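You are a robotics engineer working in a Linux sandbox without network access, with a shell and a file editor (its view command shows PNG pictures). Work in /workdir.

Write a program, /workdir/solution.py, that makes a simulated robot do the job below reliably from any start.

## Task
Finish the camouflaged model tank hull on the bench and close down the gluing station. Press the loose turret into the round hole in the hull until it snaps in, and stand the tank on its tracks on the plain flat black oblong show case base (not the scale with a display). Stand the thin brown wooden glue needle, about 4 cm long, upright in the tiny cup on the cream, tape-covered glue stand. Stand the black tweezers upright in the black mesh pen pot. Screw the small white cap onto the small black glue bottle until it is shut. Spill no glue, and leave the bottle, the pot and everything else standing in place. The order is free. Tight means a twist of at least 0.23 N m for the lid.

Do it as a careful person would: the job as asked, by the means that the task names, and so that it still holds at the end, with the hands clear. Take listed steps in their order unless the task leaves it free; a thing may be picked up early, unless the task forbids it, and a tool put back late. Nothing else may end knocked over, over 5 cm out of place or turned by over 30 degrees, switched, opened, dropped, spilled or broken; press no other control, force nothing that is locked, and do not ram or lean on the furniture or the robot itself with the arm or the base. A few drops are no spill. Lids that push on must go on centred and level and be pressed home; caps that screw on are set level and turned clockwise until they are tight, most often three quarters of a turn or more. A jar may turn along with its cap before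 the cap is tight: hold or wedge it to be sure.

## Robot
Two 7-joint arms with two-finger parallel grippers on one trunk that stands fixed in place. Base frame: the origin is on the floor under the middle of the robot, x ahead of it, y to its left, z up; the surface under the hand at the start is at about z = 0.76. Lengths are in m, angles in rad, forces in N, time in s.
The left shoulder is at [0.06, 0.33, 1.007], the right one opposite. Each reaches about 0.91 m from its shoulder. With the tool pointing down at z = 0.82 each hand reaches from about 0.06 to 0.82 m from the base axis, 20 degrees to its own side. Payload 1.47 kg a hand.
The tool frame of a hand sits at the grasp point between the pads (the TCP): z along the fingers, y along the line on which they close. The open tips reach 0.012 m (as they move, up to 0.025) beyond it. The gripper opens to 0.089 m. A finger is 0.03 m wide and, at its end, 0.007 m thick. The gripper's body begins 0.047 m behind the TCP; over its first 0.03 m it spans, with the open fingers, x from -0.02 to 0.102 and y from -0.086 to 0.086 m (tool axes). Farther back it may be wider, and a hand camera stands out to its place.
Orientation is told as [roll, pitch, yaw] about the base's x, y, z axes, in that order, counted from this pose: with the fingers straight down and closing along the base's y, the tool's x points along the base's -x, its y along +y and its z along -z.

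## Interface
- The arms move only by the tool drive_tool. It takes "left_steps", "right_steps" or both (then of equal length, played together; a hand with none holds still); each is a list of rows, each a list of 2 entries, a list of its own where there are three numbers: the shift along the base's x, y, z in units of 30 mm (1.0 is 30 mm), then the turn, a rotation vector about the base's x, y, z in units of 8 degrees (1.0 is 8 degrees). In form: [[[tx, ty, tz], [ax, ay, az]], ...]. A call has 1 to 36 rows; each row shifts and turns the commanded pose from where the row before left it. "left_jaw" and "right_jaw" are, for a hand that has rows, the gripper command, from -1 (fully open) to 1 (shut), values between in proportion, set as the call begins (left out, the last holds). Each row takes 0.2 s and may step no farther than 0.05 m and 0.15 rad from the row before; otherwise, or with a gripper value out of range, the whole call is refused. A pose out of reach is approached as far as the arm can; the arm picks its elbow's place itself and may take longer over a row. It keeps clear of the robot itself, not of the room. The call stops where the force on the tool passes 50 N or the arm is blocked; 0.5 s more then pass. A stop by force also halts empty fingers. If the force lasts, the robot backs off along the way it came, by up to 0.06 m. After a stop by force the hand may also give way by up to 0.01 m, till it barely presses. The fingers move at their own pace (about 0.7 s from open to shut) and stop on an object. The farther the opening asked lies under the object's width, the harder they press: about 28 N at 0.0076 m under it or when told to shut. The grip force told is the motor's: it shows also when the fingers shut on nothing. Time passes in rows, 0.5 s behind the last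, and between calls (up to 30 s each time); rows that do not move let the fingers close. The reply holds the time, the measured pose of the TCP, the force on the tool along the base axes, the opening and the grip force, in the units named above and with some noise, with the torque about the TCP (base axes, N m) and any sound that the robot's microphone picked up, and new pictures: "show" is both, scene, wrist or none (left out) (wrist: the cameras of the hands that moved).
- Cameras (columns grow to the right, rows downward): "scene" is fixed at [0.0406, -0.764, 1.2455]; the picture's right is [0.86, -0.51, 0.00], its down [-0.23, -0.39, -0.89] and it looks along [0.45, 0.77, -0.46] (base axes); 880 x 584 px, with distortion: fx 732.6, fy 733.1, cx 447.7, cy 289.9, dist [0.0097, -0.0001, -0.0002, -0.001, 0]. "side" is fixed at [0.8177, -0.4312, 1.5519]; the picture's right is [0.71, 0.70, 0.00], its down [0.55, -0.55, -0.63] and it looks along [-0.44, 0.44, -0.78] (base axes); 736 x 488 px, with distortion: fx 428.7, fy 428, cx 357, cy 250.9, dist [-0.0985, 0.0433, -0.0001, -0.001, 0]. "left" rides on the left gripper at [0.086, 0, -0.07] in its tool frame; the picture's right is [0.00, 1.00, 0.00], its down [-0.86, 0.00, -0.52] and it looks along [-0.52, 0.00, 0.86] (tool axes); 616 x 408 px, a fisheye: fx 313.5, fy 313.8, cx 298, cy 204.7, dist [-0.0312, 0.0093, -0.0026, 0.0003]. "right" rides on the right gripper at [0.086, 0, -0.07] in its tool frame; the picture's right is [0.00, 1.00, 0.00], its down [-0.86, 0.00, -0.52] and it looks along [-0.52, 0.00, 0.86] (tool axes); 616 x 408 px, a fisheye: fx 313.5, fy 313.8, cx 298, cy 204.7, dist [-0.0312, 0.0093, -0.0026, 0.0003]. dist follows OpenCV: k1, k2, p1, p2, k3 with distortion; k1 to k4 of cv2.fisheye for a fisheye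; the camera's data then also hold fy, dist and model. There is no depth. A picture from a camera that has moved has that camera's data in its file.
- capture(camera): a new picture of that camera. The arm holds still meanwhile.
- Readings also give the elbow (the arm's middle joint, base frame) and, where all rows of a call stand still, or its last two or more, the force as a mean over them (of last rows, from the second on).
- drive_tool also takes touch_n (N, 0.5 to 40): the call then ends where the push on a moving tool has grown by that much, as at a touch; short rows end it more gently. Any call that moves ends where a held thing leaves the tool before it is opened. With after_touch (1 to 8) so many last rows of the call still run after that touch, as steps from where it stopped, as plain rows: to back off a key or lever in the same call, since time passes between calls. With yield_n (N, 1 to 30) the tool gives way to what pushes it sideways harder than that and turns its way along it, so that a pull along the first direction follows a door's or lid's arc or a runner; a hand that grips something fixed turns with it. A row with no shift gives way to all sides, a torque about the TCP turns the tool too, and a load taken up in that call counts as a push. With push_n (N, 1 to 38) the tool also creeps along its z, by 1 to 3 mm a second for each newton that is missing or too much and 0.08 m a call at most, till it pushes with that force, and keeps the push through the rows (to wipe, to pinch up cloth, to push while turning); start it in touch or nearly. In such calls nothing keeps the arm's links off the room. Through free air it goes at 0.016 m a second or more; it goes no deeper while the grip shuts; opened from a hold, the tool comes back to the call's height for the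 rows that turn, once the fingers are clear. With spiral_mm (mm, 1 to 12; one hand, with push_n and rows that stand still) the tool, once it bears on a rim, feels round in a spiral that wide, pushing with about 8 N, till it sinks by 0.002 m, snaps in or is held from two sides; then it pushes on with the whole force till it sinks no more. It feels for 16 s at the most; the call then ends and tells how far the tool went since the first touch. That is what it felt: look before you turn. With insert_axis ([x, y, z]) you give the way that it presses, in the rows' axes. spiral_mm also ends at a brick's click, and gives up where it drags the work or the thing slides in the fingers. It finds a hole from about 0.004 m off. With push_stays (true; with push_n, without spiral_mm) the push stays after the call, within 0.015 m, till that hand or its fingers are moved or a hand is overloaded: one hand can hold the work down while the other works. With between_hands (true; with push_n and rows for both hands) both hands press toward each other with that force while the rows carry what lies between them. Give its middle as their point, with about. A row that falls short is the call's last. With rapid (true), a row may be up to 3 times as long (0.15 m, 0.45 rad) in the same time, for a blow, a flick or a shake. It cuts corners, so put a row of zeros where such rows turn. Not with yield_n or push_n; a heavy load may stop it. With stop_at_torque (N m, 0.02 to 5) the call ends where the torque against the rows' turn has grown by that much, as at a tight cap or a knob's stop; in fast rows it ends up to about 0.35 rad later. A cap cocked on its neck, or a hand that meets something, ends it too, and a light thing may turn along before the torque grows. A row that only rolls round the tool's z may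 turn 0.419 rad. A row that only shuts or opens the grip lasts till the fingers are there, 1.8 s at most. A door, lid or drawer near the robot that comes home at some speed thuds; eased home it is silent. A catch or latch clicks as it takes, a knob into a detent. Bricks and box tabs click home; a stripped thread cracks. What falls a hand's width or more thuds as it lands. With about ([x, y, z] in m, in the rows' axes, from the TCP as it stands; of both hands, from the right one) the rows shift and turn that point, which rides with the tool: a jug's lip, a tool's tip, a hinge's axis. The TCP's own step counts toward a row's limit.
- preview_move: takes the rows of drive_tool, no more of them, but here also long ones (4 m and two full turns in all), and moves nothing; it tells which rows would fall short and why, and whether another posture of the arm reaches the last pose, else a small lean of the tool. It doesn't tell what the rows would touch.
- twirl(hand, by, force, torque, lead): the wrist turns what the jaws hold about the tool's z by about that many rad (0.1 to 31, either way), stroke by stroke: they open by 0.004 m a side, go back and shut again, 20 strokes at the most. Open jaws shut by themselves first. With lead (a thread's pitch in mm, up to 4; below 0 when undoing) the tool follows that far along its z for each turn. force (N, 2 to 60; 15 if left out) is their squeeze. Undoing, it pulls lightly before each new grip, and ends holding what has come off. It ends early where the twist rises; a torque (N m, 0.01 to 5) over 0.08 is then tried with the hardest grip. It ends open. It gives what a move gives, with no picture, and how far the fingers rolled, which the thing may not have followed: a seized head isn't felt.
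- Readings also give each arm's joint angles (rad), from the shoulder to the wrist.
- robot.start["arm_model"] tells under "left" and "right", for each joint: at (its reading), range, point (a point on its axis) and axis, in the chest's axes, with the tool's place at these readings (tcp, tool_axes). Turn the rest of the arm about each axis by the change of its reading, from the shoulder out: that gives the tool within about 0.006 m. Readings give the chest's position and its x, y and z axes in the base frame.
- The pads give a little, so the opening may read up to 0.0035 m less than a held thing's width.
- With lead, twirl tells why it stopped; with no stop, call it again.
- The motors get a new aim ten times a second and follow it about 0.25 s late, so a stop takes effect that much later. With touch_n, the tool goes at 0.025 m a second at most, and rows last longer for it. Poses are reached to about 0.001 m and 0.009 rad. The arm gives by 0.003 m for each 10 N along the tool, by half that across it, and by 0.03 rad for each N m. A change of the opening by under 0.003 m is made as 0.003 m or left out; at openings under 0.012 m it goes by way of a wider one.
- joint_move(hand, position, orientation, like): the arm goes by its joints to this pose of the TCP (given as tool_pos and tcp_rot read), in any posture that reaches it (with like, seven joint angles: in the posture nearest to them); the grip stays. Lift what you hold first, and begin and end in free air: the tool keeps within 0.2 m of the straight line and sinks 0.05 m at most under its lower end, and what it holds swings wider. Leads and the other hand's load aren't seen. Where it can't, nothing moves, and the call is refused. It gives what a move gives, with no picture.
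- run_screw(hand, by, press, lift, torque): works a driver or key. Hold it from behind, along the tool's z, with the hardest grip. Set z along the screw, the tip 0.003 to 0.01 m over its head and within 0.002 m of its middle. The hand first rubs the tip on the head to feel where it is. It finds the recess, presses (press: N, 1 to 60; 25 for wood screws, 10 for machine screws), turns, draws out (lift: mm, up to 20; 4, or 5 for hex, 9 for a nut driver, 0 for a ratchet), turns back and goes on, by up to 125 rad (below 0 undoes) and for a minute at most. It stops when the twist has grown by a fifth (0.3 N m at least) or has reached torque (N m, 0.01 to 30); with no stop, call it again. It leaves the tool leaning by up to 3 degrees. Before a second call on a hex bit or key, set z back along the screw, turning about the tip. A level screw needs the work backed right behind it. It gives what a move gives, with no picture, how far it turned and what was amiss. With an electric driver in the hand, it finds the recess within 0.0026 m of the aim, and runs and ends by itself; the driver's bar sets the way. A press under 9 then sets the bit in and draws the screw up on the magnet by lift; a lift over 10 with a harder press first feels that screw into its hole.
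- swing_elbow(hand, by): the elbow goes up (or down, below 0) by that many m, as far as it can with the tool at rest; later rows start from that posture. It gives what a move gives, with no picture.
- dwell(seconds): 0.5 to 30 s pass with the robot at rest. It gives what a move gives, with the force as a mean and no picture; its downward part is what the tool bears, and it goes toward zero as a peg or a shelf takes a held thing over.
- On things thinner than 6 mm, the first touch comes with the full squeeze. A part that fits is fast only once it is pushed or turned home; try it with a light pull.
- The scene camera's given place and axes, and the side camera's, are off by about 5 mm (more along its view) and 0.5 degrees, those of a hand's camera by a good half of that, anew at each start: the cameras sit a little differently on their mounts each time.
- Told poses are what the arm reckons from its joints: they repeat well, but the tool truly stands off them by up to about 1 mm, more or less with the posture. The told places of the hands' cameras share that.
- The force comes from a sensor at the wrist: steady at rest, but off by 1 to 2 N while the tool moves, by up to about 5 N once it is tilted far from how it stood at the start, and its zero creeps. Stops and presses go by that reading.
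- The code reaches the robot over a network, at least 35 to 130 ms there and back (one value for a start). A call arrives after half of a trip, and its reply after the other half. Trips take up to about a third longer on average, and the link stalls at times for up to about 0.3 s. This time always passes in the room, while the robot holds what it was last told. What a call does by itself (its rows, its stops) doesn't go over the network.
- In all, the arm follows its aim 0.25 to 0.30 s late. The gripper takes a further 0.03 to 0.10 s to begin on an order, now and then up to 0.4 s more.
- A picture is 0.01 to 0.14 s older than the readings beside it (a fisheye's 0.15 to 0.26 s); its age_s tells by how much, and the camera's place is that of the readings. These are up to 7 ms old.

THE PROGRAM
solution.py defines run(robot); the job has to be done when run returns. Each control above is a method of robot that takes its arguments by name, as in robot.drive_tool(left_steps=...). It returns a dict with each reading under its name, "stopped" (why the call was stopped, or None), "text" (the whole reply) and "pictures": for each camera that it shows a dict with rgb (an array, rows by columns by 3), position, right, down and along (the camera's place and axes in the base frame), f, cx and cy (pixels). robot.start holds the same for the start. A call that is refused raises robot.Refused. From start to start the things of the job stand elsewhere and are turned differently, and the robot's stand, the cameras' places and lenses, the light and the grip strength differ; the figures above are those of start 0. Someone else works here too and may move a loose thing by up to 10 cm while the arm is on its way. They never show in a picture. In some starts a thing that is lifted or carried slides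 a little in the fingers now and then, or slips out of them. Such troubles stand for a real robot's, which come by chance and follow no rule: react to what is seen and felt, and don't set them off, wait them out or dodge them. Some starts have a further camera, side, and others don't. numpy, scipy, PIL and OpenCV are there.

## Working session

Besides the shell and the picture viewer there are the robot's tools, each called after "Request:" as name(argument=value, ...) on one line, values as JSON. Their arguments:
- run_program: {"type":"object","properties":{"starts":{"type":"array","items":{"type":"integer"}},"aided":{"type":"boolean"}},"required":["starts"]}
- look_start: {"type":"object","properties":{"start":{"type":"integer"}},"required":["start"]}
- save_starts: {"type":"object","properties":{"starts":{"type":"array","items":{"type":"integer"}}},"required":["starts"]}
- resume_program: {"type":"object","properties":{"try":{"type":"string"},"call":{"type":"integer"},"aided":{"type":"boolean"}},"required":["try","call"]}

Start 0 reads:
time_s: 0.0
left_tool_pos: [0.4278, 0.1764, 1.07]
left_tcp_rot: [0.002, 0.002, 0.0]
left_wrist_force: [0.0, 0.0, 0.0]
left_moment: [0.0, 0.0, 0.0]
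left_finger_gap: 0.0888
left_gripper_force: 0.0
left_joint angles: [1.279, -0.386, -0.726, 2.019, -0.257, 1.424, -2.513]
left_elbow: [0.072, 0.4111, 1.293]
right_tool_pos: [0.3956, -0.2405, 1.0853]
right_tcp_rot: [0.0, 0.0, 0.0]
right_wrist_force: [0.0, 0.0, 0.0]
right_moment: [0.0, 0.0, 0.0]
right_finger_gap: 0.0888
right_gripper_force: 0.0
right_joint angles: [1.119, -0.583, -0.621, 2.114, -0.326, 1.524, -2.545]
right_elbow: [0.033, -0.456, 1.2751]
chest position: [-0.0, -0.0001, 1.007]
chest axes: [[1.0, -0.0002, 0.0], [0.0002, 1.0, 0.0], [0.0, 0.0, 1.0]]
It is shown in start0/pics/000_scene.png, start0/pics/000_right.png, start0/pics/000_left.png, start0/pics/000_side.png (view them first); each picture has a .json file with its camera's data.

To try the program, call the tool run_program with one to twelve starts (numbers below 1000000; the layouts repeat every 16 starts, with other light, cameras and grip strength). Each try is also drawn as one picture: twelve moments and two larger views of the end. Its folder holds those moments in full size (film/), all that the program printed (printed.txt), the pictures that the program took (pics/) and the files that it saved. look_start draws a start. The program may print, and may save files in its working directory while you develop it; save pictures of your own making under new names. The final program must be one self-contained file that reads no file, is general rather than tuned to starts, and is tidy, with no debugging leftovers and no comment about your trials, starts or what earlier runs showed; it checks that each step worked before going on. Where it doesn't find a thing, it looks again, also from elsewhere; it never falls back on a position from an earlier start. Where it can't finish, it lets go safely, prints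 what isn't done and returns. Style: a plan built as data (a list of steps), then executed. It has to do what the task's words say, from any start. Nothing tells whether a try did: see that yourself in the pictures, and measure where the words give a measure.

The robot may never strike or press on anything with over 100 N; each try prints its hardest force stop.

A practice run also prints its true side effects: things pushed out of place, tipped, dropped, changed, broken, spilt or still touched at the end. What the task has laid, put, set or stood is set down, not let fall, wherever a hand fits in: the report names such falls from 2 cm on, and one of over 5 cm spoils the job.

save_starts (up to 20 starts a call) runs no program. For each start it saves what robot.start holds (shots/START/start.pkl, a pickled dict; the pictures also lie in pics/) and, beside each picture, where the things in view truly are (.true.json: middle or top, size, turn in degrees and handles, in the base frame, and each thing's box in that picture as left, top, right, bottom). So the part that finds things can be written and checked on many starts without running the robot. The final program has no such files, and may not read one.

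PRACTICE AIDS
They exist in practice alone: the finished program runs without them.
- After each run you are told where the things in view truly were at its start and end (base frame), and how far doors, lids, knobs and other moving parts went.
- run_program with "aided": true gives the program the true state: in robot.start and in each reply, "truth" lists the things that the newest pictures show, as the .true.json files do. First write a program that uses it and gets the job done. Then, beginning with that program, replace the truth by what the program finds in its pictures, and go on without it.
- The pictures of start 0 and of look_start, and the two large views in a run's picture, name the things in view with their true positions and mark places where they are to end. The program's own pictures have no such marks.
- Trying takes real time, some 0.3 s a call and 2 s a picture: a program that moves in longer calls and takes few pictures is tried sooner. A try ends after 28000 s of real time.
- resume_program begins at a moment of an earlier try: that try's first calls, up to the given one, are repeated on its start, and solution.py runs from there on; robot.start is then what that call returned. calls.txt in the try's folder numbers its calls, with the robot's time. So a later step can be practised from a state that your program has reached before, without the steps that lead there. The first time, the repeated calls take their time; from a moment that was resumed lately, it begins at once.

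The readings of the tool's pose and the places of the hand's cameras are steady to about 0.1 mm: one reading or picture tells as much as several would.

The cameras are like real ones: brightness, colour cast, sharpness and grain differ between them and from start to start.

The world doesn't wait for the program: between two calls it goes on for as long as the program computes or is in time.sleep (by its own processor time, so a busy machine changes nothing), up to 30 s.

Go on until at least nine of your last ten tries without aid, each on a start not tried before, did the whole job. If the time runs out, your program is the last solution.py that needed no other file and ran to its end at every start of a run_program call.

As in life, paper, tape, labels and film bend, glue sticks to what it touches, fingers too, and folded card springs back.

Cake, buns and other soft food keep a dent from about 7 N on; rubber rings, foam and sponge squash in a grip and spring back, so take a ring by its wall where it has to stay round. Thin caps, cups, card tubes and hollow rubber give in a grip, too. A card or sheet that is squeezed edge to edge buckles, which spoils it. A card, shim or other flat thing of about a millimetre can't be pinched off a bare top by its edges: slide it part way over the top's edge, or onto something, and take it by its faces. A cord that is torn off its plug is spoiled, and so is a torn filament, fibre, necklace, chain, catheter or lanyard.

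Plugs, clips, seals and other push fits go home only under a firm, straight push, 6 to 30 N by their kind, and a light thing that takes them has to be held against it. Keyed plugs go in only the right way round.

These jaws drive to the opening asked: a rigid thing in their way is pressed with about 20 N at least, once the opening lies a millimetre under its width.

```bash
cd /workdir; ls -laR . | head -50; cat start0/pics/*.json; nproc; free -g; python3 -c "import cv2, scipy, numpy, sys; print(cv2.__version__, scipy.__version__, numpy.__version__, sys.version)"; pip list 2>/dev/null
```

```text
.:
total 16
drwxr-xr-x  4 agent agent 4096 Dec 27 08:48 .
drwxr-xr-x 22 root  root  4096 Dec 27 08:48 ..
drwxr-xr-x  2 agent agent 4096 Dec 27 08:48 pics
drwxr-xr-x  3 agent agent 4096 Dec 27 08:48 start0

./pics:
total 8
drwxr-xr-x 2 agent agent 4096 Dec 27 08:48 .
drwxr-xr-x 4 agent agent 4096 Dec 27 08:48 ..

./start0:
total 12
drwxr-xr-x 3 agent agent 4096 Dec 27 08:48 .
drwxr-xr-x 4 agent agent 4096 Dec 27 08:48 ..
drwxr-xr-x 2 agent agent 4096 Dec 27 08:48 pics

./start0/pics:
total 1952
drwxr-xr-x 2 agent agent   4096 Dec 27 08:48 .
drwxr-xr-x 3 agent agent   4096 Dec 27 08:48 ..
-rw-r--r-- 1 agent agent    273 Jan  1  1970 000_left.json
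-rw-r--r-- 1 agent agent 344236 Jan  1  1970 000_left.png
-rw-r--r-- 1 agent agent    275 Jan  1  1970 000_right.json
-rw-r--r-- 1 agent agent 388264 Jan  1  1970 000_right.png
-rw-r--r-- 1 agent agent    276 Jan  1  1970 000_scene.json
-rw-r--r-- 1 agent agent 652611 Jan  1  1970 000_scene.png
-rw-r--r-- 1 agent agent    276 Jan  1  1970 000_side.json
-rw-r--r-- 1 agent agent 579167 Jan  1  1970 000_side.png
{"position": [0.3412, 0.1764, 1.1393], "right": [0.0018, 1.0, 0.0005], "down": [0.8571, -0.0019, 0.5152], "along": [0.5152, -0.0005, -0.8571], "f": 313.5, "cx": 298.0, "cy": 204.7, "fy": 313.8, "dist": [-0.0312, 0.0093, -0.0026, 0.0003], "model": "fisheye", "age_s": 0.216}{"position": [0.3096, -0.2404, 1.1546], "right": [0.0014, 1.0, -0.0008], "down": [0.8565, -0.0008, 0.5162], "along": [0.5162, -0.0014, -0.8565], "f": 313.5, "cx": 298.0, "cy": 204.7, "fy": 313.8, "dist": [-0.0312, 0.0093, -0.0026, 0.0003], "model": "fisheye", "age_s": 0.249}{"position": [0.0406, -0.764, 1.2455], "right": [0.8617, -0.5074, 0.0], "down": [-0.2321, -0.394, -0.8893], "along": [0.4513, 0.7663, -0.4573], "f": 732.6, "cx": 447.7, "cy": 289.9, "fy": 733.1, "dist": [0.0097, -0.0001, -0.0002, -0.001, 0], "model": "radial", "age_s": 0.079}{"position": [0.8177, -0.4312, 1.5519], "right": [0.7105, 0.7037, 0.0], "down": [0.549, -0.5543, -0.6256], "along": [-0.4402, 0.4445, -0.7802], "f": 428.7, "cx": 357.0, "cy": 250.9, "fy": 428.0, "dist": [-0.0985, 0.0433, -0.0001, -0.001, 0], "model": "radial", "age_s": 0.087}2
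               total        used        free      shared  buff/cache   available
Mem:               3           0           3           0           0           3
Swap:              0           0           0
4.12.0 1.16.1 2.3.5 3.13.15 (main, Aug  5 2026, 12:25:43) [GCC 15.3.0]
```

View /workdir/start0/pics/000_scene.png

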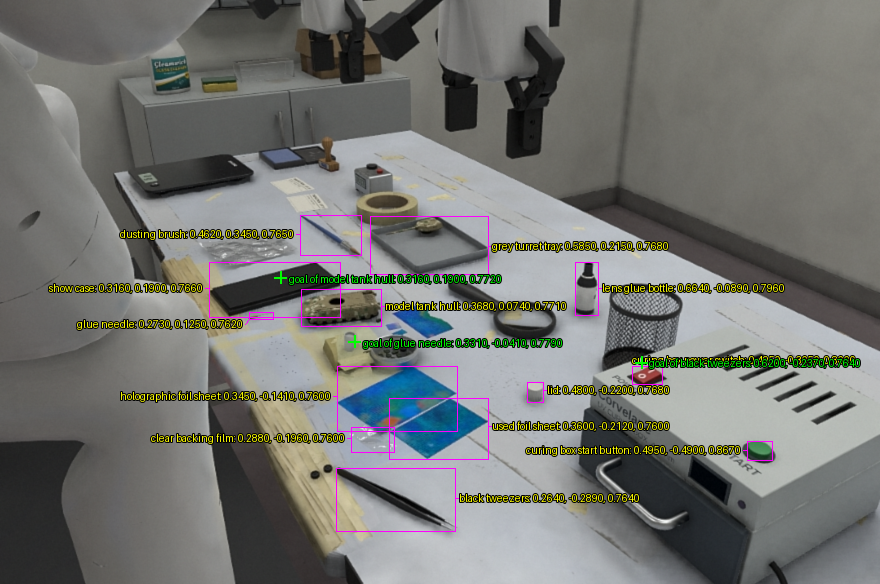

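View /workdir/start0/pics/000_right.png

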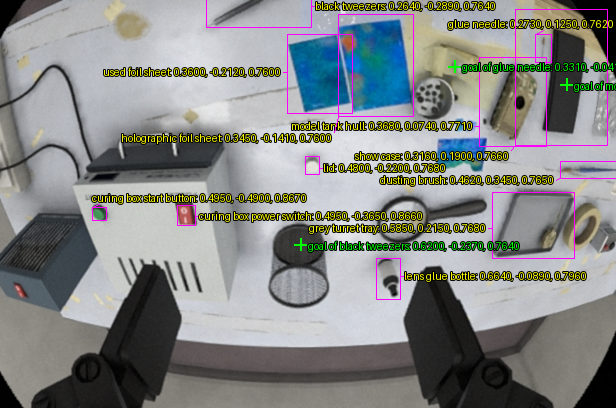

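View /workdir/start0/pics/000_left.png

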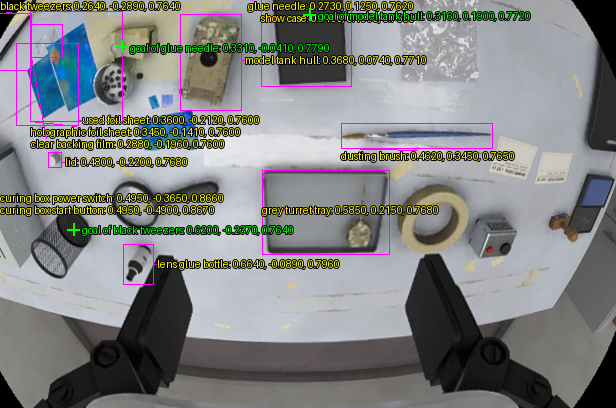

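View /workdir/start0/pics/000_side.png

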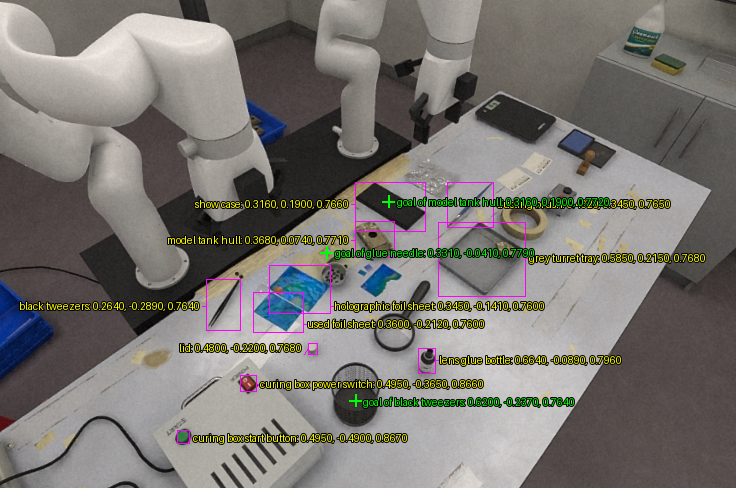

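Request:
save_starts(starts=[0,1,2,3,4,5,6,7,8,9,10,11,12,13,14,15])

```text
shots/0: start.pkl, pics/000_scene.true.json, pics/000_right.true.json, pics/000_left.true.json, pics/000_side.true.json
shots/1: start.pkl, pics/000_scene.true.json, pics/000_right.true.json, pics/000_left.true.json, pics/000_side.true.json
shots/2: start.pkl, pics/000_scene.true.json, pics/000_right.true.json, pics/000_left.true.json, pics/000_side.true.json
shots/3: start.pkl, pics/000_scene.true.json, pics/000_right.true.json, pics/000_left.true.json, pics/000_side.true.json
shots/4: start.pkl, pics/000_scene.true.json, pics/000_right.true.json, pics/000_left.true.json, pics/000_side.true.json
shots/5: start.pkl, pics/000_scene.true.json, pics/000_right.true.json, pics/000_left.true.json, pics/000_side.true.json
shots/6: start.pkl, pics/000_scene.true.json, pics/000_right.true.json, pics/000_left.true.json, pics/000_side.true.json
shots/7: start.pkl, pics/000_scene.true.json, pics/000_right.true.json, pics/000_left.true.json, pics/000_side.true.json
shots/8: start.pkl, pics/000_scene.true.json, pics/000_right.true.json, pics/000_left.true.json, pics/000_side.true.json
shots/9: start.pkl, pics/000_scene.true.json, pics/000_right.true.json, pics/000_left.true.json, pics/000_side.true.json
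shots/10: start.pkl, pics/000_scene.true.json, pics/000_right.true.json, pics/000_left.true.json, pics/000_side.true.json
shots/11: start.pkl, pics/000_scene.true.json, pics/000_right.true.json, pics/000_left.true.json, pics/000_side.true.json
shots/12: start.pkl, pics/000_scene.true.json, pics/000_right.true.json, pics/000_left.true.json, pics/000_side.true.json
shots/13: start.pkl, pics/000_scene.true.json, pics/000_right.true.json, pics/000_left.true.json, pics/000_side.true.json
shots/14: start.pkl, pics/000_scene.true.json, pics/000_right.true.json, pics/000_left.true.json, pics/000_side.true.json
shots/15: start.pkl, pics/000_scene.true.json, pics/000_right.true.json, pics/000_left.true.json, pics/000_side.true.json
```

```bash
cd /workdir; ls shots/0 shots/0/pics; for c in scene left right side; do cat shots/0/pics/000_$c.true.json; echo; echo; done; python3 -c "
import pickle
d=pickle.load(open('shots/0/start.pkl','rb'))
for k,v in d.items():
    if k=='pictures':
        for c,p in v.items(): print(c,{a:(b if a!='rgb' else b.shape) for a,b in p.items()})
    else: print(k,repr(v))
"
```

```text
shots/0:
pics
start.pkl

shots/0/pics:
000_left.json
000_left.png
000_left.true.json
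000_right.json
000_right.png
000_right.true.json
000_scene.json
000_scene.png
000_scene.true.json
000_side.json
000_side.png
000_side.true.json
{"time_s": 0.0, "things": [{"name": "model tank hull", "centre": [0.368, 0.074, 0.771], "size": [0.05, 0.104, 0.022], "yaw": -106.0, "tilt": 0, "foot_top_z": [0.76, 0.782], "box": [301, 289, 381, 326]}, {"name": "case", "top": [0.316, 0.19, 0.772], "size": [0.068, 0.158], "yaw": -86.0}, {"name": "glue needle", "centre": [0.273, 0.125, 0.762], "size": [0.004, 0.003, 0.035], "yaw": -90.0, "tilt": 90, "foot_top_z": [0.76, 0.763], "box": [249, 312, 273, 319]}, {"name": "glue cup", "top": [0.331, -0.041, 0.779], "size": [0.01, 0.01], "yaw": -90.0}, {"name": "black tweezers", "centre": [0.264, -0.289, 0.764], "size": [0.14, 0.004, 0.009], "yaw": -65.0, "tilt": 0, "foot_top_z": [0.76, 0.769], "box": [336, 468, 455, 531]}, {"name": "pen pot", "top": [0.62, -0.237, 0.764], "size": [0.055, 0.055], "yaw": 113.0}, {"name": "lens glue bottle", "centre": [0.664, -0.089, 0.796], "size": [0.027, 0.027, 0.073], "yaw": 116.0, "tilt": 0, "foot_top_z": [0.76, 0.833], "box": [575, 262, 598, 315]}, {"name": "curing box power switch", "centre": [0.495, -0.365, 0.866], "handles": [[0.502, -0.365, 0.871], [0.486, -0.365, 0.869]], "moves": "turns", "axis": [0.0, -1.0, 0.0], "pivot": [0.495, -0.365, 0.865], "now": 8.0, "shut_open": [8.0, -8.0], "box": [632, 366, 662, 384]}, {"name": "show case", "centre": [0.316, 0.19, 0.766], "size": [0.08, 0.17, 0.012], "yaw": -86.0, "tilt": 0, "foot_top_z": [0.76, 0.772], "box": [209, 262, 340, 317]}, {"name": "lid", "centre": [0.48, -0.22, 0.768], "size": [0.018, 0.018, 0.016], "yaw": -90.0, "tilt": 0, "foot_top_z": [0.76, 0.776], "box": [527, 382, 543, 402]}, {"name": "used foil sheet", "centre": [0.36, -0.212, 0.76],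 "corners": [[0.41, -0.231, 0.76], [0.397, -0.172, 0.76], [0.309, -0.193, 0.76], [0.323, -0.251, 0.76]], "top_z": 0.761, "own_corners": [[0.309, -0.193, 0.76], [0.323, -0.251, 0.76], [0.41, -0.231, 0.76], [0.397, -0.172, 0.76]], "lies_open": 1.0, "box": [389, 398, 488, 459]}, {"name": "holographic foil sheet", "centre": [0.345, -0.141, 0.76], "corners": [[0.408, -0.168, 0.76], [0.391, -0.09, 0.76], [0.282, -0.115, 0.76], [0.299, -0.192, 0.765]], "top_z": 0.765, "own_corners": [[0.282, -0.115, 0.76], [0.299, -0.192, 0.765], [0.408, -0.168, 0.76], [0.391, -0.09, 0.76]], "lies_open": 1.0, "box": [337, 366, 457, 431]}, {"name": "clear backing film", "centre": [0.288, -0.196, 0.76], "corners": [[0.305, -0.217, 0.76], [0.292, -0.169, 0.76], [0.271, -0.174, 0.76], [0.284, -0.223, 0.76]], "top_z": 0.76, "own_corners": [[0.271, -0.174, 0.76], [0.284, -0.223, 0.76], [0.305, -0.217, 0.76], [0.292, -0.169, 0.76]], "lies_open": 1.0, "box": [351, 427, 394, 452]}, {"name": "dusting brush", "centre": [0.462, 0.345, 0.765], "size": [0.225, 0.009, 0.01], "yaw": -86.0, "tilt": 0, "foot_top_z": [0.76, 0.77], "box": [300, 215, 361, 255]}, {"name": "curing box start button", "centre": [0.495, -0.49, 0.867], "handles": [[0.495, -0.49, 0.871]], "moves": "slides", "axis": [0.0, 0.0, -1.0], "now": -0.0, "shut_open": [0.0, 0.004], "box": [747, 441, 772, 460]}, {"name": "grey turret tray", "centre": [0.585, 0.215, 0.768], "size": [0.17, 0.135, 0.016], "yaw": -90.0, "tilt": 0, "foot_top_z": [0.76, 0.776], "box": [370, 216, 488, 274]}]}

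{"time_s": 0.0, "things": [{"name": "model tank hull", "centre": [0.368, 0.074, 0.771], "size": [0.05, 0.104, 0.022], "yaw": -106.0, "tilt": 0, "foot_top_z": [0.76, 0.782], "box": [180, 14, 241, 110]}, {"name": "case", "top": [0.316, 0.19, 0.772], "size": [0.068, 0.158], "yaw": -86.0}, {"name": "glue needle", "centre": [0.273, 0.125, 0.762], "size": [0.004, 0.003, 0.035], "yaw": -90.0, "tilt": 90, "foot_top_z": [0.76, 0.763], "box": [248, -32, 256, -5]}, {"name": "glue cup", "top": [0.331, -0.041, 0.779], "size": [0.01, 0.01], "yaw": -90.0}, {"name": "black tweezers", "centre": [0.264, -0.289, 0.764], "size": [0.14, 0.004, 0.009], "yaw": -65.0, "tilt": 0, "foot_top_z": [0.76, 0.769], "box": [-9, 13, 31, 70]}, {"name": "pen pot", "top": [0.62, -0.237, 0.764], "size": [0.055, 0.055], "yaw": 113.0}, {"name": "lens glue bottle", "centre": [0.664, -0.089, 0.796], "size": [0.027, 0.027, 0.073], "yaw": 116.0, "tilt": 0, "foot_top_z": [0.76, 0.833], "box": [123, 244, 153, 284]}, {"name": "curing box power switch", "centre": [0.495, -0.365, 0.866], "handles": [[0.502, -0.365, 0.871], [0.486, -0.365, 0.869]], "moves": "turns", "axis": [0.0, -1.0, 0.0], "pivot": [0.495, -0.365, 0.865], "now": 8.0, "shut_open": [8.0, -8.0], "box": [-27, 192, -18, 206]}, {"name": "show case", "centre": [0.316, 0.19, 0.766], "size": [0.08, 0.17, 0.012], "yaw": -86.0, "tilt": 0, "foot_top_z": [0.76, 0.772], "box": [261, -53, 351, 86]}, {"name": "lid", "centre": [0.48, -0.22, 0.768], "size": [0.018, 0.018, 0.016], "yaw": -90.0, "tilt": 0, "foot_top_z": [0.76, 0.776], "box": [48, 152, 61, 167]}, {"name": "used foil sheet", "centre": [0.36, -0.212, 0.76], "corners": [[0.41, -0.231, 0.76], [0.397, -0.172, 0.76], [0.309, -0.193, 0.76], [0.323, -0.251, 0.76]], "top_z": 0.761, "own_corners": [[0.309, -0.193,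 0.76], [0.323, -0.251, 0.76], [0.41, -0.231, 0.76], [0.397, -0.172, 0.76]], "lies_open": 1.0, "box": [16, 43, 78, 125]}, {"name": "holographic foil sheet", "centre": [0.345, -0.141, 0.76], "corners": [[0.408, -0.168, 0.76], [0.391, -0.09, 0.76], [0.282, -0.115, 0.76], [0.299, -0.192, 0.765]], "top_z": 0.765, "own_corners": [[0.282, -0.115, 0.76], [0.299, -0.192, 0.765], [0.408, -0.168, 0.76], [0.391, -0.09, 0.76]], "lies_open": 1.0, "box": [30, 11, 122, 121]}, {"name": "clear backing film", "centre": [0.288, -0.196, 0.76], "corners": [[0.305, -0.217, 0.76], [0.292, -0.169, 0.76], [0.271, -0.174, 0.76], [0.284, -0.223, 0.76]], "top_z": 0.76, "own_corners": [[0.271, -0.174, 0.76], [0.284, -0.223, 0.76], [0.305, -0.217, 0.76], [0.292, -0.169, 0.76]], "lies_open": 1.0, "box": [31, 24, 62, 57]}, {"name": "dusting brush", "centre": [0.462, 0.345, 0.765], "size": [0.225, 0.009, 0.01], "yaw": -86.0, "tilt": 0, "foot_top_z": [0.76, 0.77], "box": [341, 123, 492, 148]}, {"name": "curing box start button", "centre": [0.495, -0.49, 0.867], "handles": [[0.495, -0.49, 0.871]], "moves": "slides", "axis": [0.0, 0.0, -1.0], "now": -0.0, "shut_open": [0.0, 0.004], "box": [-47, 197, -45, 205]}, {"name": "grey turret tray", "centre": [0.585, 0.215, 0.768], "size": [0.17, 0.135, 0.016], "yaw": -90.0, "tilt": 0, "foot_top_z": [0.76, 0.776], "box": [262, 170, 389, 254]}]}

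{"time_s": 0.0, "things": [{"name": "model tank hull", "centre": [0.368, 0.074, 0.771], "size": [0.05, 0.104, 0.022], "yaw": -106.0, "tilt": 0, "foot_top_z": [0.76, 0.782], "box": [479, 57, 546, 146]}, {"name": "case", "top": [0.316, 0.19, 0.772], "size": [0.068, 0.158], "yaw": -86.0}, {"name": "glue needle", "centre": [0.273, 0.125, 0.762], "size": [0.004, 0.003, 0.035], "yaw": -90.0, "tilt": 90, "foot_top_z": [0.76, 0.763], "box": [535, 34, 551, 62]}, {"name": "glue cup", "top": [0.331, -0.041, 0.779], "size": [0.01, 0.01], "yaw": -90.0}, {"name": "black tweezers", "centre": [0.264, -0.289, 0.764], "size": [0.14, 0.004, 0.009], "yaw": -65.0, "tilt": 0, "foot_top_z": [0.76, 0.769], "box": [206, -24, 311, 27]}, {"name": "pen pot", "top": [0.62, -0.237, 0.764], "size": [0.055, 0.055], "yaw": 113.0}, {"name": "lens glue bottle", "centre": [0.664, -0.089, 0.796], "size": [0.027, 0.027, 0.073], "yaw": 116.0, "tilt": 0, "foot_top_z": [0.76, 0.833], "box": [376, 258, 400, 299]}, {"name": "curing box power switch", "centre": [0.495, -0.365, 0.866], "handles": [[0.502, -0.365, 0.871], [0.486, -0.365, 0.869]], "moves": "turns", "axis": [0.0, -1.0, 0.0], "pivot": [0.495, -0.365, 0.865], "now": 8.0, "shut_open": [8.0, -8.0], "box": [177, 205, 195, 225]}, {"name": "show case", "centre": [0.316, 0.19, 0.766], "size": [0.08, 0.17, 0.012], "yaw": -86.0, "tilt": 0, "foot_top_z": [0.76, 0.772], "box": [515, 9, 607, 145]}, {"name": "lid", "centre": [0.48, -0.22, 0.768], "size": [0.018, 0.018, 0.016], "yaw": -90.0, "tilt": 0, "foot_top_z": [0.76, 0.776], "box": [305, 156, 319, 174]}, {"name": "used foil sheet", "centre": [0.36, -0.212, 0.76], "corners": [[0.41, -0.231, 0.76], [0.397, -0.172, 0.76], [0.309, -0.193, 0.76], [0.323, -0.251, 0.76]], "top_z": 0.761, "own_corners": [[0.309, -0.193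, 0.76], [0.323, -0.251, 0.76], [0.41, -0.231, 0.76], [0.397, -0.172, 0.76]], "lies_open": 1.0, "box": [287, 34, 352, 113]}, {"name": "holographic foil sheet", "centre": [0.345, -0.141, 0.76], "corners": [[0.408, -0.168, 0.76], [0.391, -0.09, 0.76], [0.282, -0.115, 0.76], [0.299, -0.192, 0.765]], "top_z": 0.765, "own_corners": [[0.282, -0.115, 0.76], [0.299, -0.192, 0.765], [0.408, -0.168, 0.76], [0.391, -0.09, 0.76]], "lies_open": 1.0, "box": [338, 14, 413, 116]}, {"name": "clear backing film", "centre": [0.288, -0.196, 0.76], "corners": [[0.305, -0.217, 0.76], [0.292, -0.169, 0.76], [0.271, -0.174, 0.76], [0.284, -0.223, 0.76]], "top_z": 0.76, "own_corners": [[0.271, -0.174, 0.76], [0.284, -0.223, 0.76], [0.305, -0.217, 0.76], [0.292, -0.169, 0.76]], "lies_open": 1.0}, {"name": "dusting brush", "centre": [0.462, 0.345, 0.765], "size": [0.225, 0.009, 0.01], "yaw": -86.0, "tilt": 0, "foot_top_z": [0.76, 0.77], "box": [560, 161, 617, 178]}, {"name": "curing box start button", "centre": [0.495, -0.49, 0.867], "handles": [[0.495, -0.49, 0.871]], "moves": "slides", "axis": [0.0, 0.0, -1.0], "now": -0.0, "shut_open": [0.0, 0.004], "box": [92, 207, 106, 220]}, {"name": "grey turret tray", "centre": [0.585, 0.215, 0.768], "size": [0.17, 0.135, 0.016], "yaw": -90.0, "tilt": 0, "foot_top_z": [0.76, 0.776], "box": [492, 192, 574, 258]}]}

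{"time_s": 0.0, "things": [{"name": "model tank hull", "centre": [0.368, 0.074, 0.771], "size": [0.05, 0.104, 0.022], "yaw": -106.0, "tilt": 0, "foot_top_z": [0.76, 0.782], "box": [355, 221, 394, 257]}, {"name": "case", "top": [0.316, 0.19, 0.772], "size": [0.068, 0.158], "yaw": -86.0}, {"name": "glue needle", "centre": [0.273, 0.125, 0.762], "size": [0.004, 0.003, 0.035], "yaw": -90.0, "tilt": 90, "foot_top_z": [0.76, 0.763]}, {"name": "glue cup", "top": [0.331, -0.041, 0.779], "size": [0.01, 0.01], "yaw": -90.0}, {"name": "black tweezers", "centre": [0.264, -0.289, 0.764], "size": [0.14, 0.004, 0.009], "yaw": -65.0, "tilt": 0, "foot_top_z": [0.76, 0.769], "box": [206, 279, 240, 330]}, {"name": "pen pot", "top": [0.62, -0.237, 0.764], "size": [0.055, 0.055], "yaw": 113.0}, {"name": "lens glue bottle", "centre": [0.664, -0.089, 0.796], "size": [0.027, 0.027, 0.073], "yaw": 116.0, "tilt": 0, "foot_top_z": [0.76, 0.833], "box": [418, 348, 435, 373]}, {"name": "curing box power switch", "centre": [0.495, -0.365, 0.866], "handles": [[0.502, -0.365, 0.871], [0.486, -0.365, 0.869]], "moves": "turns", "axis": [0.0, -1.0, 0.0], "pivot": [0.495, -0.365, 0.865], "now": 8.0, "shut_open": [8.0, -8.0], "box": [240, 375, 256, 391]}, {"name": "show case", "centre": [0.316, 0.19, 0.766], "size": [0.08, 0.17, 0.012], "yaw": -86.0, "tilt": 0, "foot_top_z": [0.76, 0.772], "box": [355, 182, 425, 231]}, {"name": "lid", "centre": [0.48, -0.22, 0.768], "size": [0.018, 0.018, 0.016], "yaw": -90.0, "tilt": 0, "foot_top_z": [0.76, 0.776], "box": [308, 343, 317, 354]}, {"name": "used foil sheet", "centre": [0.36, -0.212, 0.76], "corners": [[0.41, -0.231, 0.76], [0.397, -0.172, 0.76], [0.309, -0.193, 0.76], [0.323, -0.251, 0.76]], "top_z": 0.761, "own_corners": [[0.309, -0.193, 0.76], [0.323, -0.251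, 0.76], [0.41, -0.231, 0.76], [0.397, -0.172, 0.76]], "lies_open": 1.0, "box": [253, 292, 303, 332]}, {"name": "holographic foil sheet", "centre": [0.345, -0.141, 0.76], "corners": [[0.408, -0.168, 0.76], [0.391, -0.09, 0.76], [0.282, -0.115, 0.76], [0.299, -0.192, 0.765]], "top_z": 0.765, "own_corners": [[0.282, -0.115, 0.76], [0.299, -0.192, 0.765], [0.408, -0.168, 0.76], [0.391, -0.09, 0.76]], "lies_open": 1.0, "box": [269, 265, 330, 313]}, {"name": "clear backing film", "centre": [0.288, -0.196, 0.76], "corners": [[0.305, -0.217, 0.76], [0.292, -0.169, 0.76], [0.271, -0.174, 0.76], [0.284, -0.223, 0.76]], "top_z": 0.76, "own_corners": [[0.271, -0.174, 0.76], [0.284, -0.223, 0.76], [0.305, -0.217, 0.76], [0.292, -0.169, 0.76]], "lies_open": 1.0}, {"name": "dusting brush", "centre": [0.462, 0.345, 0.765], "size": [0.225, 0.009, 0.01], "yaw": -86.0, "tilt": 0, "foot_top_z": [0.76, 0.77], "box": [447, 182, 493, 227]}, {"name": "curing box start button", "centre": [0.495, -0.49, 0.867], "handles": [[0.495, -0.49, 0.871]], "moves": "slides", "axis": [0.0, 0.0, -1.0], "now": -0.0, "shut_open": [0.0, 0.004], "box": [177, 430, 189, 443]}, {"name": "grey turret tray", "centre": [0.585, 0.215, 0.768], "size": [0.17, 0.135, 0.016], "yaw": -90.0, "tilt": 0, "foot_top_z": [0.76, 0.776], "box": [438, 222, 525, 296]}]}

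stopped None
text 'time_s: 0.0\nleft_tool_pos: [0.4278, 0.1764, 1.07]\nleft_tcp_rot: [0.002, 0.002, 0.0]\nleft_wrist_force: [0.0, 0.0, 0.0]\nleft_moment: [0.0, 0.0, 0.0]\nleft_finger_gap: 0.0888\nleft_gripper_force: 0.0\nleft_joint angles: [1.279, -0.386, -0.726, 2.019, -0.257, 1.424, -2.513]\nleft_elbow: [0.072, 0.4111, 1.293]\nright_tool_pos: [0.3956, -0.2405, 1.0853]\nright_tcp_rot: [0.0, 0.0, 0.0]\nright_wrist_force: [0.0, 0.0, 0.0]\nright_moment: [0.0, 0.0, 0.0]\nright_finger_gap: 0.0888\nright_gripper_force: 0.0\nright_joint angles: [1.119, -0.583, -0.621, 2.114, -0.326, 1.524, -2.545]\nright_elbow: [0.033, -0.456, 1.2751]\nchest position: [-0.0, -0.0001, 1.007]\nchest axes: [[1.0, -0.0002, 0.0], [0.0002, 1.0, 0.0], [0.0, 0.0, 1.0]]'
time_s 0.0
left_tool_pos [0.4278, 0.1764, 1.07]
left_tcp_rot [0.002, 0.002, 0.0]
left_wrist_force [0.0, 0.0, 0.0]
left_moment [0.0, 0.0, 0.0]
left_finger_gap 0.0888
left_gripper_force 0.0
left_joint angles [1.279, -0.386, -0.726, 2.019, -0.257, 1.424, -2.513]
left_elbow [0.072, 0.4111, 1.293]
right_tool_pos [0.3956, -0.2405, 1.0853]
right_tcp_rot [0.0, 0.0, 0.0]
right_wrist_force [0.0, 0.0, 0.0]
right_moment [0.0, 0.0, 0.0]
right_finger_gap 0.0888
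right_gripper_force 0.0
right_joint angles [1.119, -0.583, -0.621, 2.114, -0.326, 1.524, -2.545]
right_elbow [0.033, -0.456, 1.2751]
chest position [-0.0, -0.0001, 1.007]
chest axes [[1.0, -0.0002, 0.0], [0.0002, 1.0, 0.0], [0.0, 0.0, 1.0]]
scene {'position': array([ 0.0406, -0.764 ,  1.2455]), 'right': array([ 0.8617, -0.5074,  0.    ]), 'down': array([-0.2321, -0.394 , -0.8893]), 'along': array([ 0.4513,  0.7663, -0.4573]), 'f': 732.6, 'cx': 447.7, 'cy': 289.9, 'fy': 733.1, 'dist': array([ 0.0097, -0.0001, -0.0002, -0.001 ,  0.    ]), 'model': 'radial', 'age_s': 0.079, 'rgb': (584, 880, 3)}
right {'position': array([ 0.3096, -0.2404,  1.1546]), 'right': array([ 1.4e-03,  1.0e+00, -8.0e-04]), 'down': array([ 8.565e-01, -8.000e-04,  5.162e-01]), 'along': array([ 0.5162, -0.0014, -0.8565]), 'f': 313.5, 'cx': 298.0, 'cy': 204.7, 'fy': 313.8, 'dist': array([-0.0312,  0.0093, -0.0026,  0.0003]), 'model': 'fisheye', 'age_s': 0.249, 'rgb': (408, 616, 3)}
left {'position': array([0.3412, 0.1764, 1.1393]), 'right': array([1.8e-03, 1.0e+00, 5.0e-04]), 'down': array([ 0.8571, -0.0019,  0.5152]), 'along': array([ 5.152e-01, -5.000e-04, -8.571e-01]), 'f': 313.5, 'cx': 298.0, 'cy': 204.7, 'fy': 313.8, 'dist': array([-0.0312,  0.0093, -0.0026,  0.0003]), 'model': 'fisheye', 'age_s': 0.216, 'rgb': (408, 616, 3)}
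side {'position': array([ 0.8177, -0.4312,  1.5519]), 'right': array([0.7105, 0.7037, 0.    ]), 'down': array([ 0.549 , -0.5543, -0.6256]), 'along': array([-0.4402,  0.4445, -0.7802]), 'f': 428.7, 'cx': 357.0, 'cy': 250.9, 'fy': 428.0, 'dist': array([-0.0985,  0.0433, -0.0001, -0.001 ,  0.    ]), 'model': 'radial', 'age_s': 0.087, 'rgb': (488, 736, 3)}
arm_model {'left': {'at': [1.27933, -0.38607, -0.72641, 2.01865, -0.25587, 1.42436, -2.51293], 'range': [[-3.05433, 3.05433], [-2.02458, 2.05949], [-3.05433, 3.05433], [-0.05236, 3.15905], [-3.05433, 3.05433], [-1.65806, 3.10669], [-3.05433, 3.05433]], 'point': [[0.06, 0.33, 0.0], [0.06, 0.33, 0.0], [0.0283, 0.4357, 0.2714], [0.0722, 0.4109, 0.2862], [0.3665, 0.2208, 0.3099], [0.3665, 0.2208, 0.3099], [0.4279, 0.1762, 0.2128]], 'axis': [[0.0, 0.0, -1.0], [0.9578, 0.2873, 0.0], [0.1082, -0.3606, -0.9264], [0.5392, 0.8042, -0.2501], [-0.7997, 0.582, 0.1475], [0.5885, 0.8085, 0.0003], [0.0011, -0.0012, 1.0]], 'slides': [False, False, False, False, False, False, False], 'tcp': [0.4277, 0.1764, 0.063], 'tool_axes': [[-1.0, 0.0005, 0.0011], [0.0005, 1.0, 0.0012], [-0.0011, 0.0012, -1.0]]}, 'right': {'at': [1.11911, -0.58277, -0.62204, 2.11272, -0.3269, 1.52315, -2.54539], 'range': [[-3.05433, 3.05433], [-2.02458, 2.05949], [-3.05433, 3.05433], [-0.05236, 3.15905], [-3.05433, 3.05433], [-1.65806, 3.10669], [-3.05433, 3.05433]], 'point': [[0.06, -0.33, 0.0], [0.06, -0.33, 0.0], [-0.0104, -0.4751, 0.2447], [0.0327, -0.4564, 0.2681], [0.3327, -0.283, 0.3252], [0.3327, -0.283, 0.3252], [0.3956, -0.2404, 0.2282]], 'axis': [[0.0, 0.0, 1.0], [-0.8997, 0.4365, 0.0], [-0.2402, -0.4951, 0.835], [-0.5189, 0.7925, 0.3206], [0.8268, 0.5606, -0.0475], [-0.5612, 0.8277, -0.0001], [0.0001, -0.0001, -1.0]], 'slides': [False, False, False, False,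 False, False, False], 'tcp': [0.3956, -0.2404, 0.0784], 'tool_axes': [[-1.0, 0.0003, -0.0001], [0.0003, 1.0, -0.0001], [0.0001, -0.0001, -1.0]]}}
```

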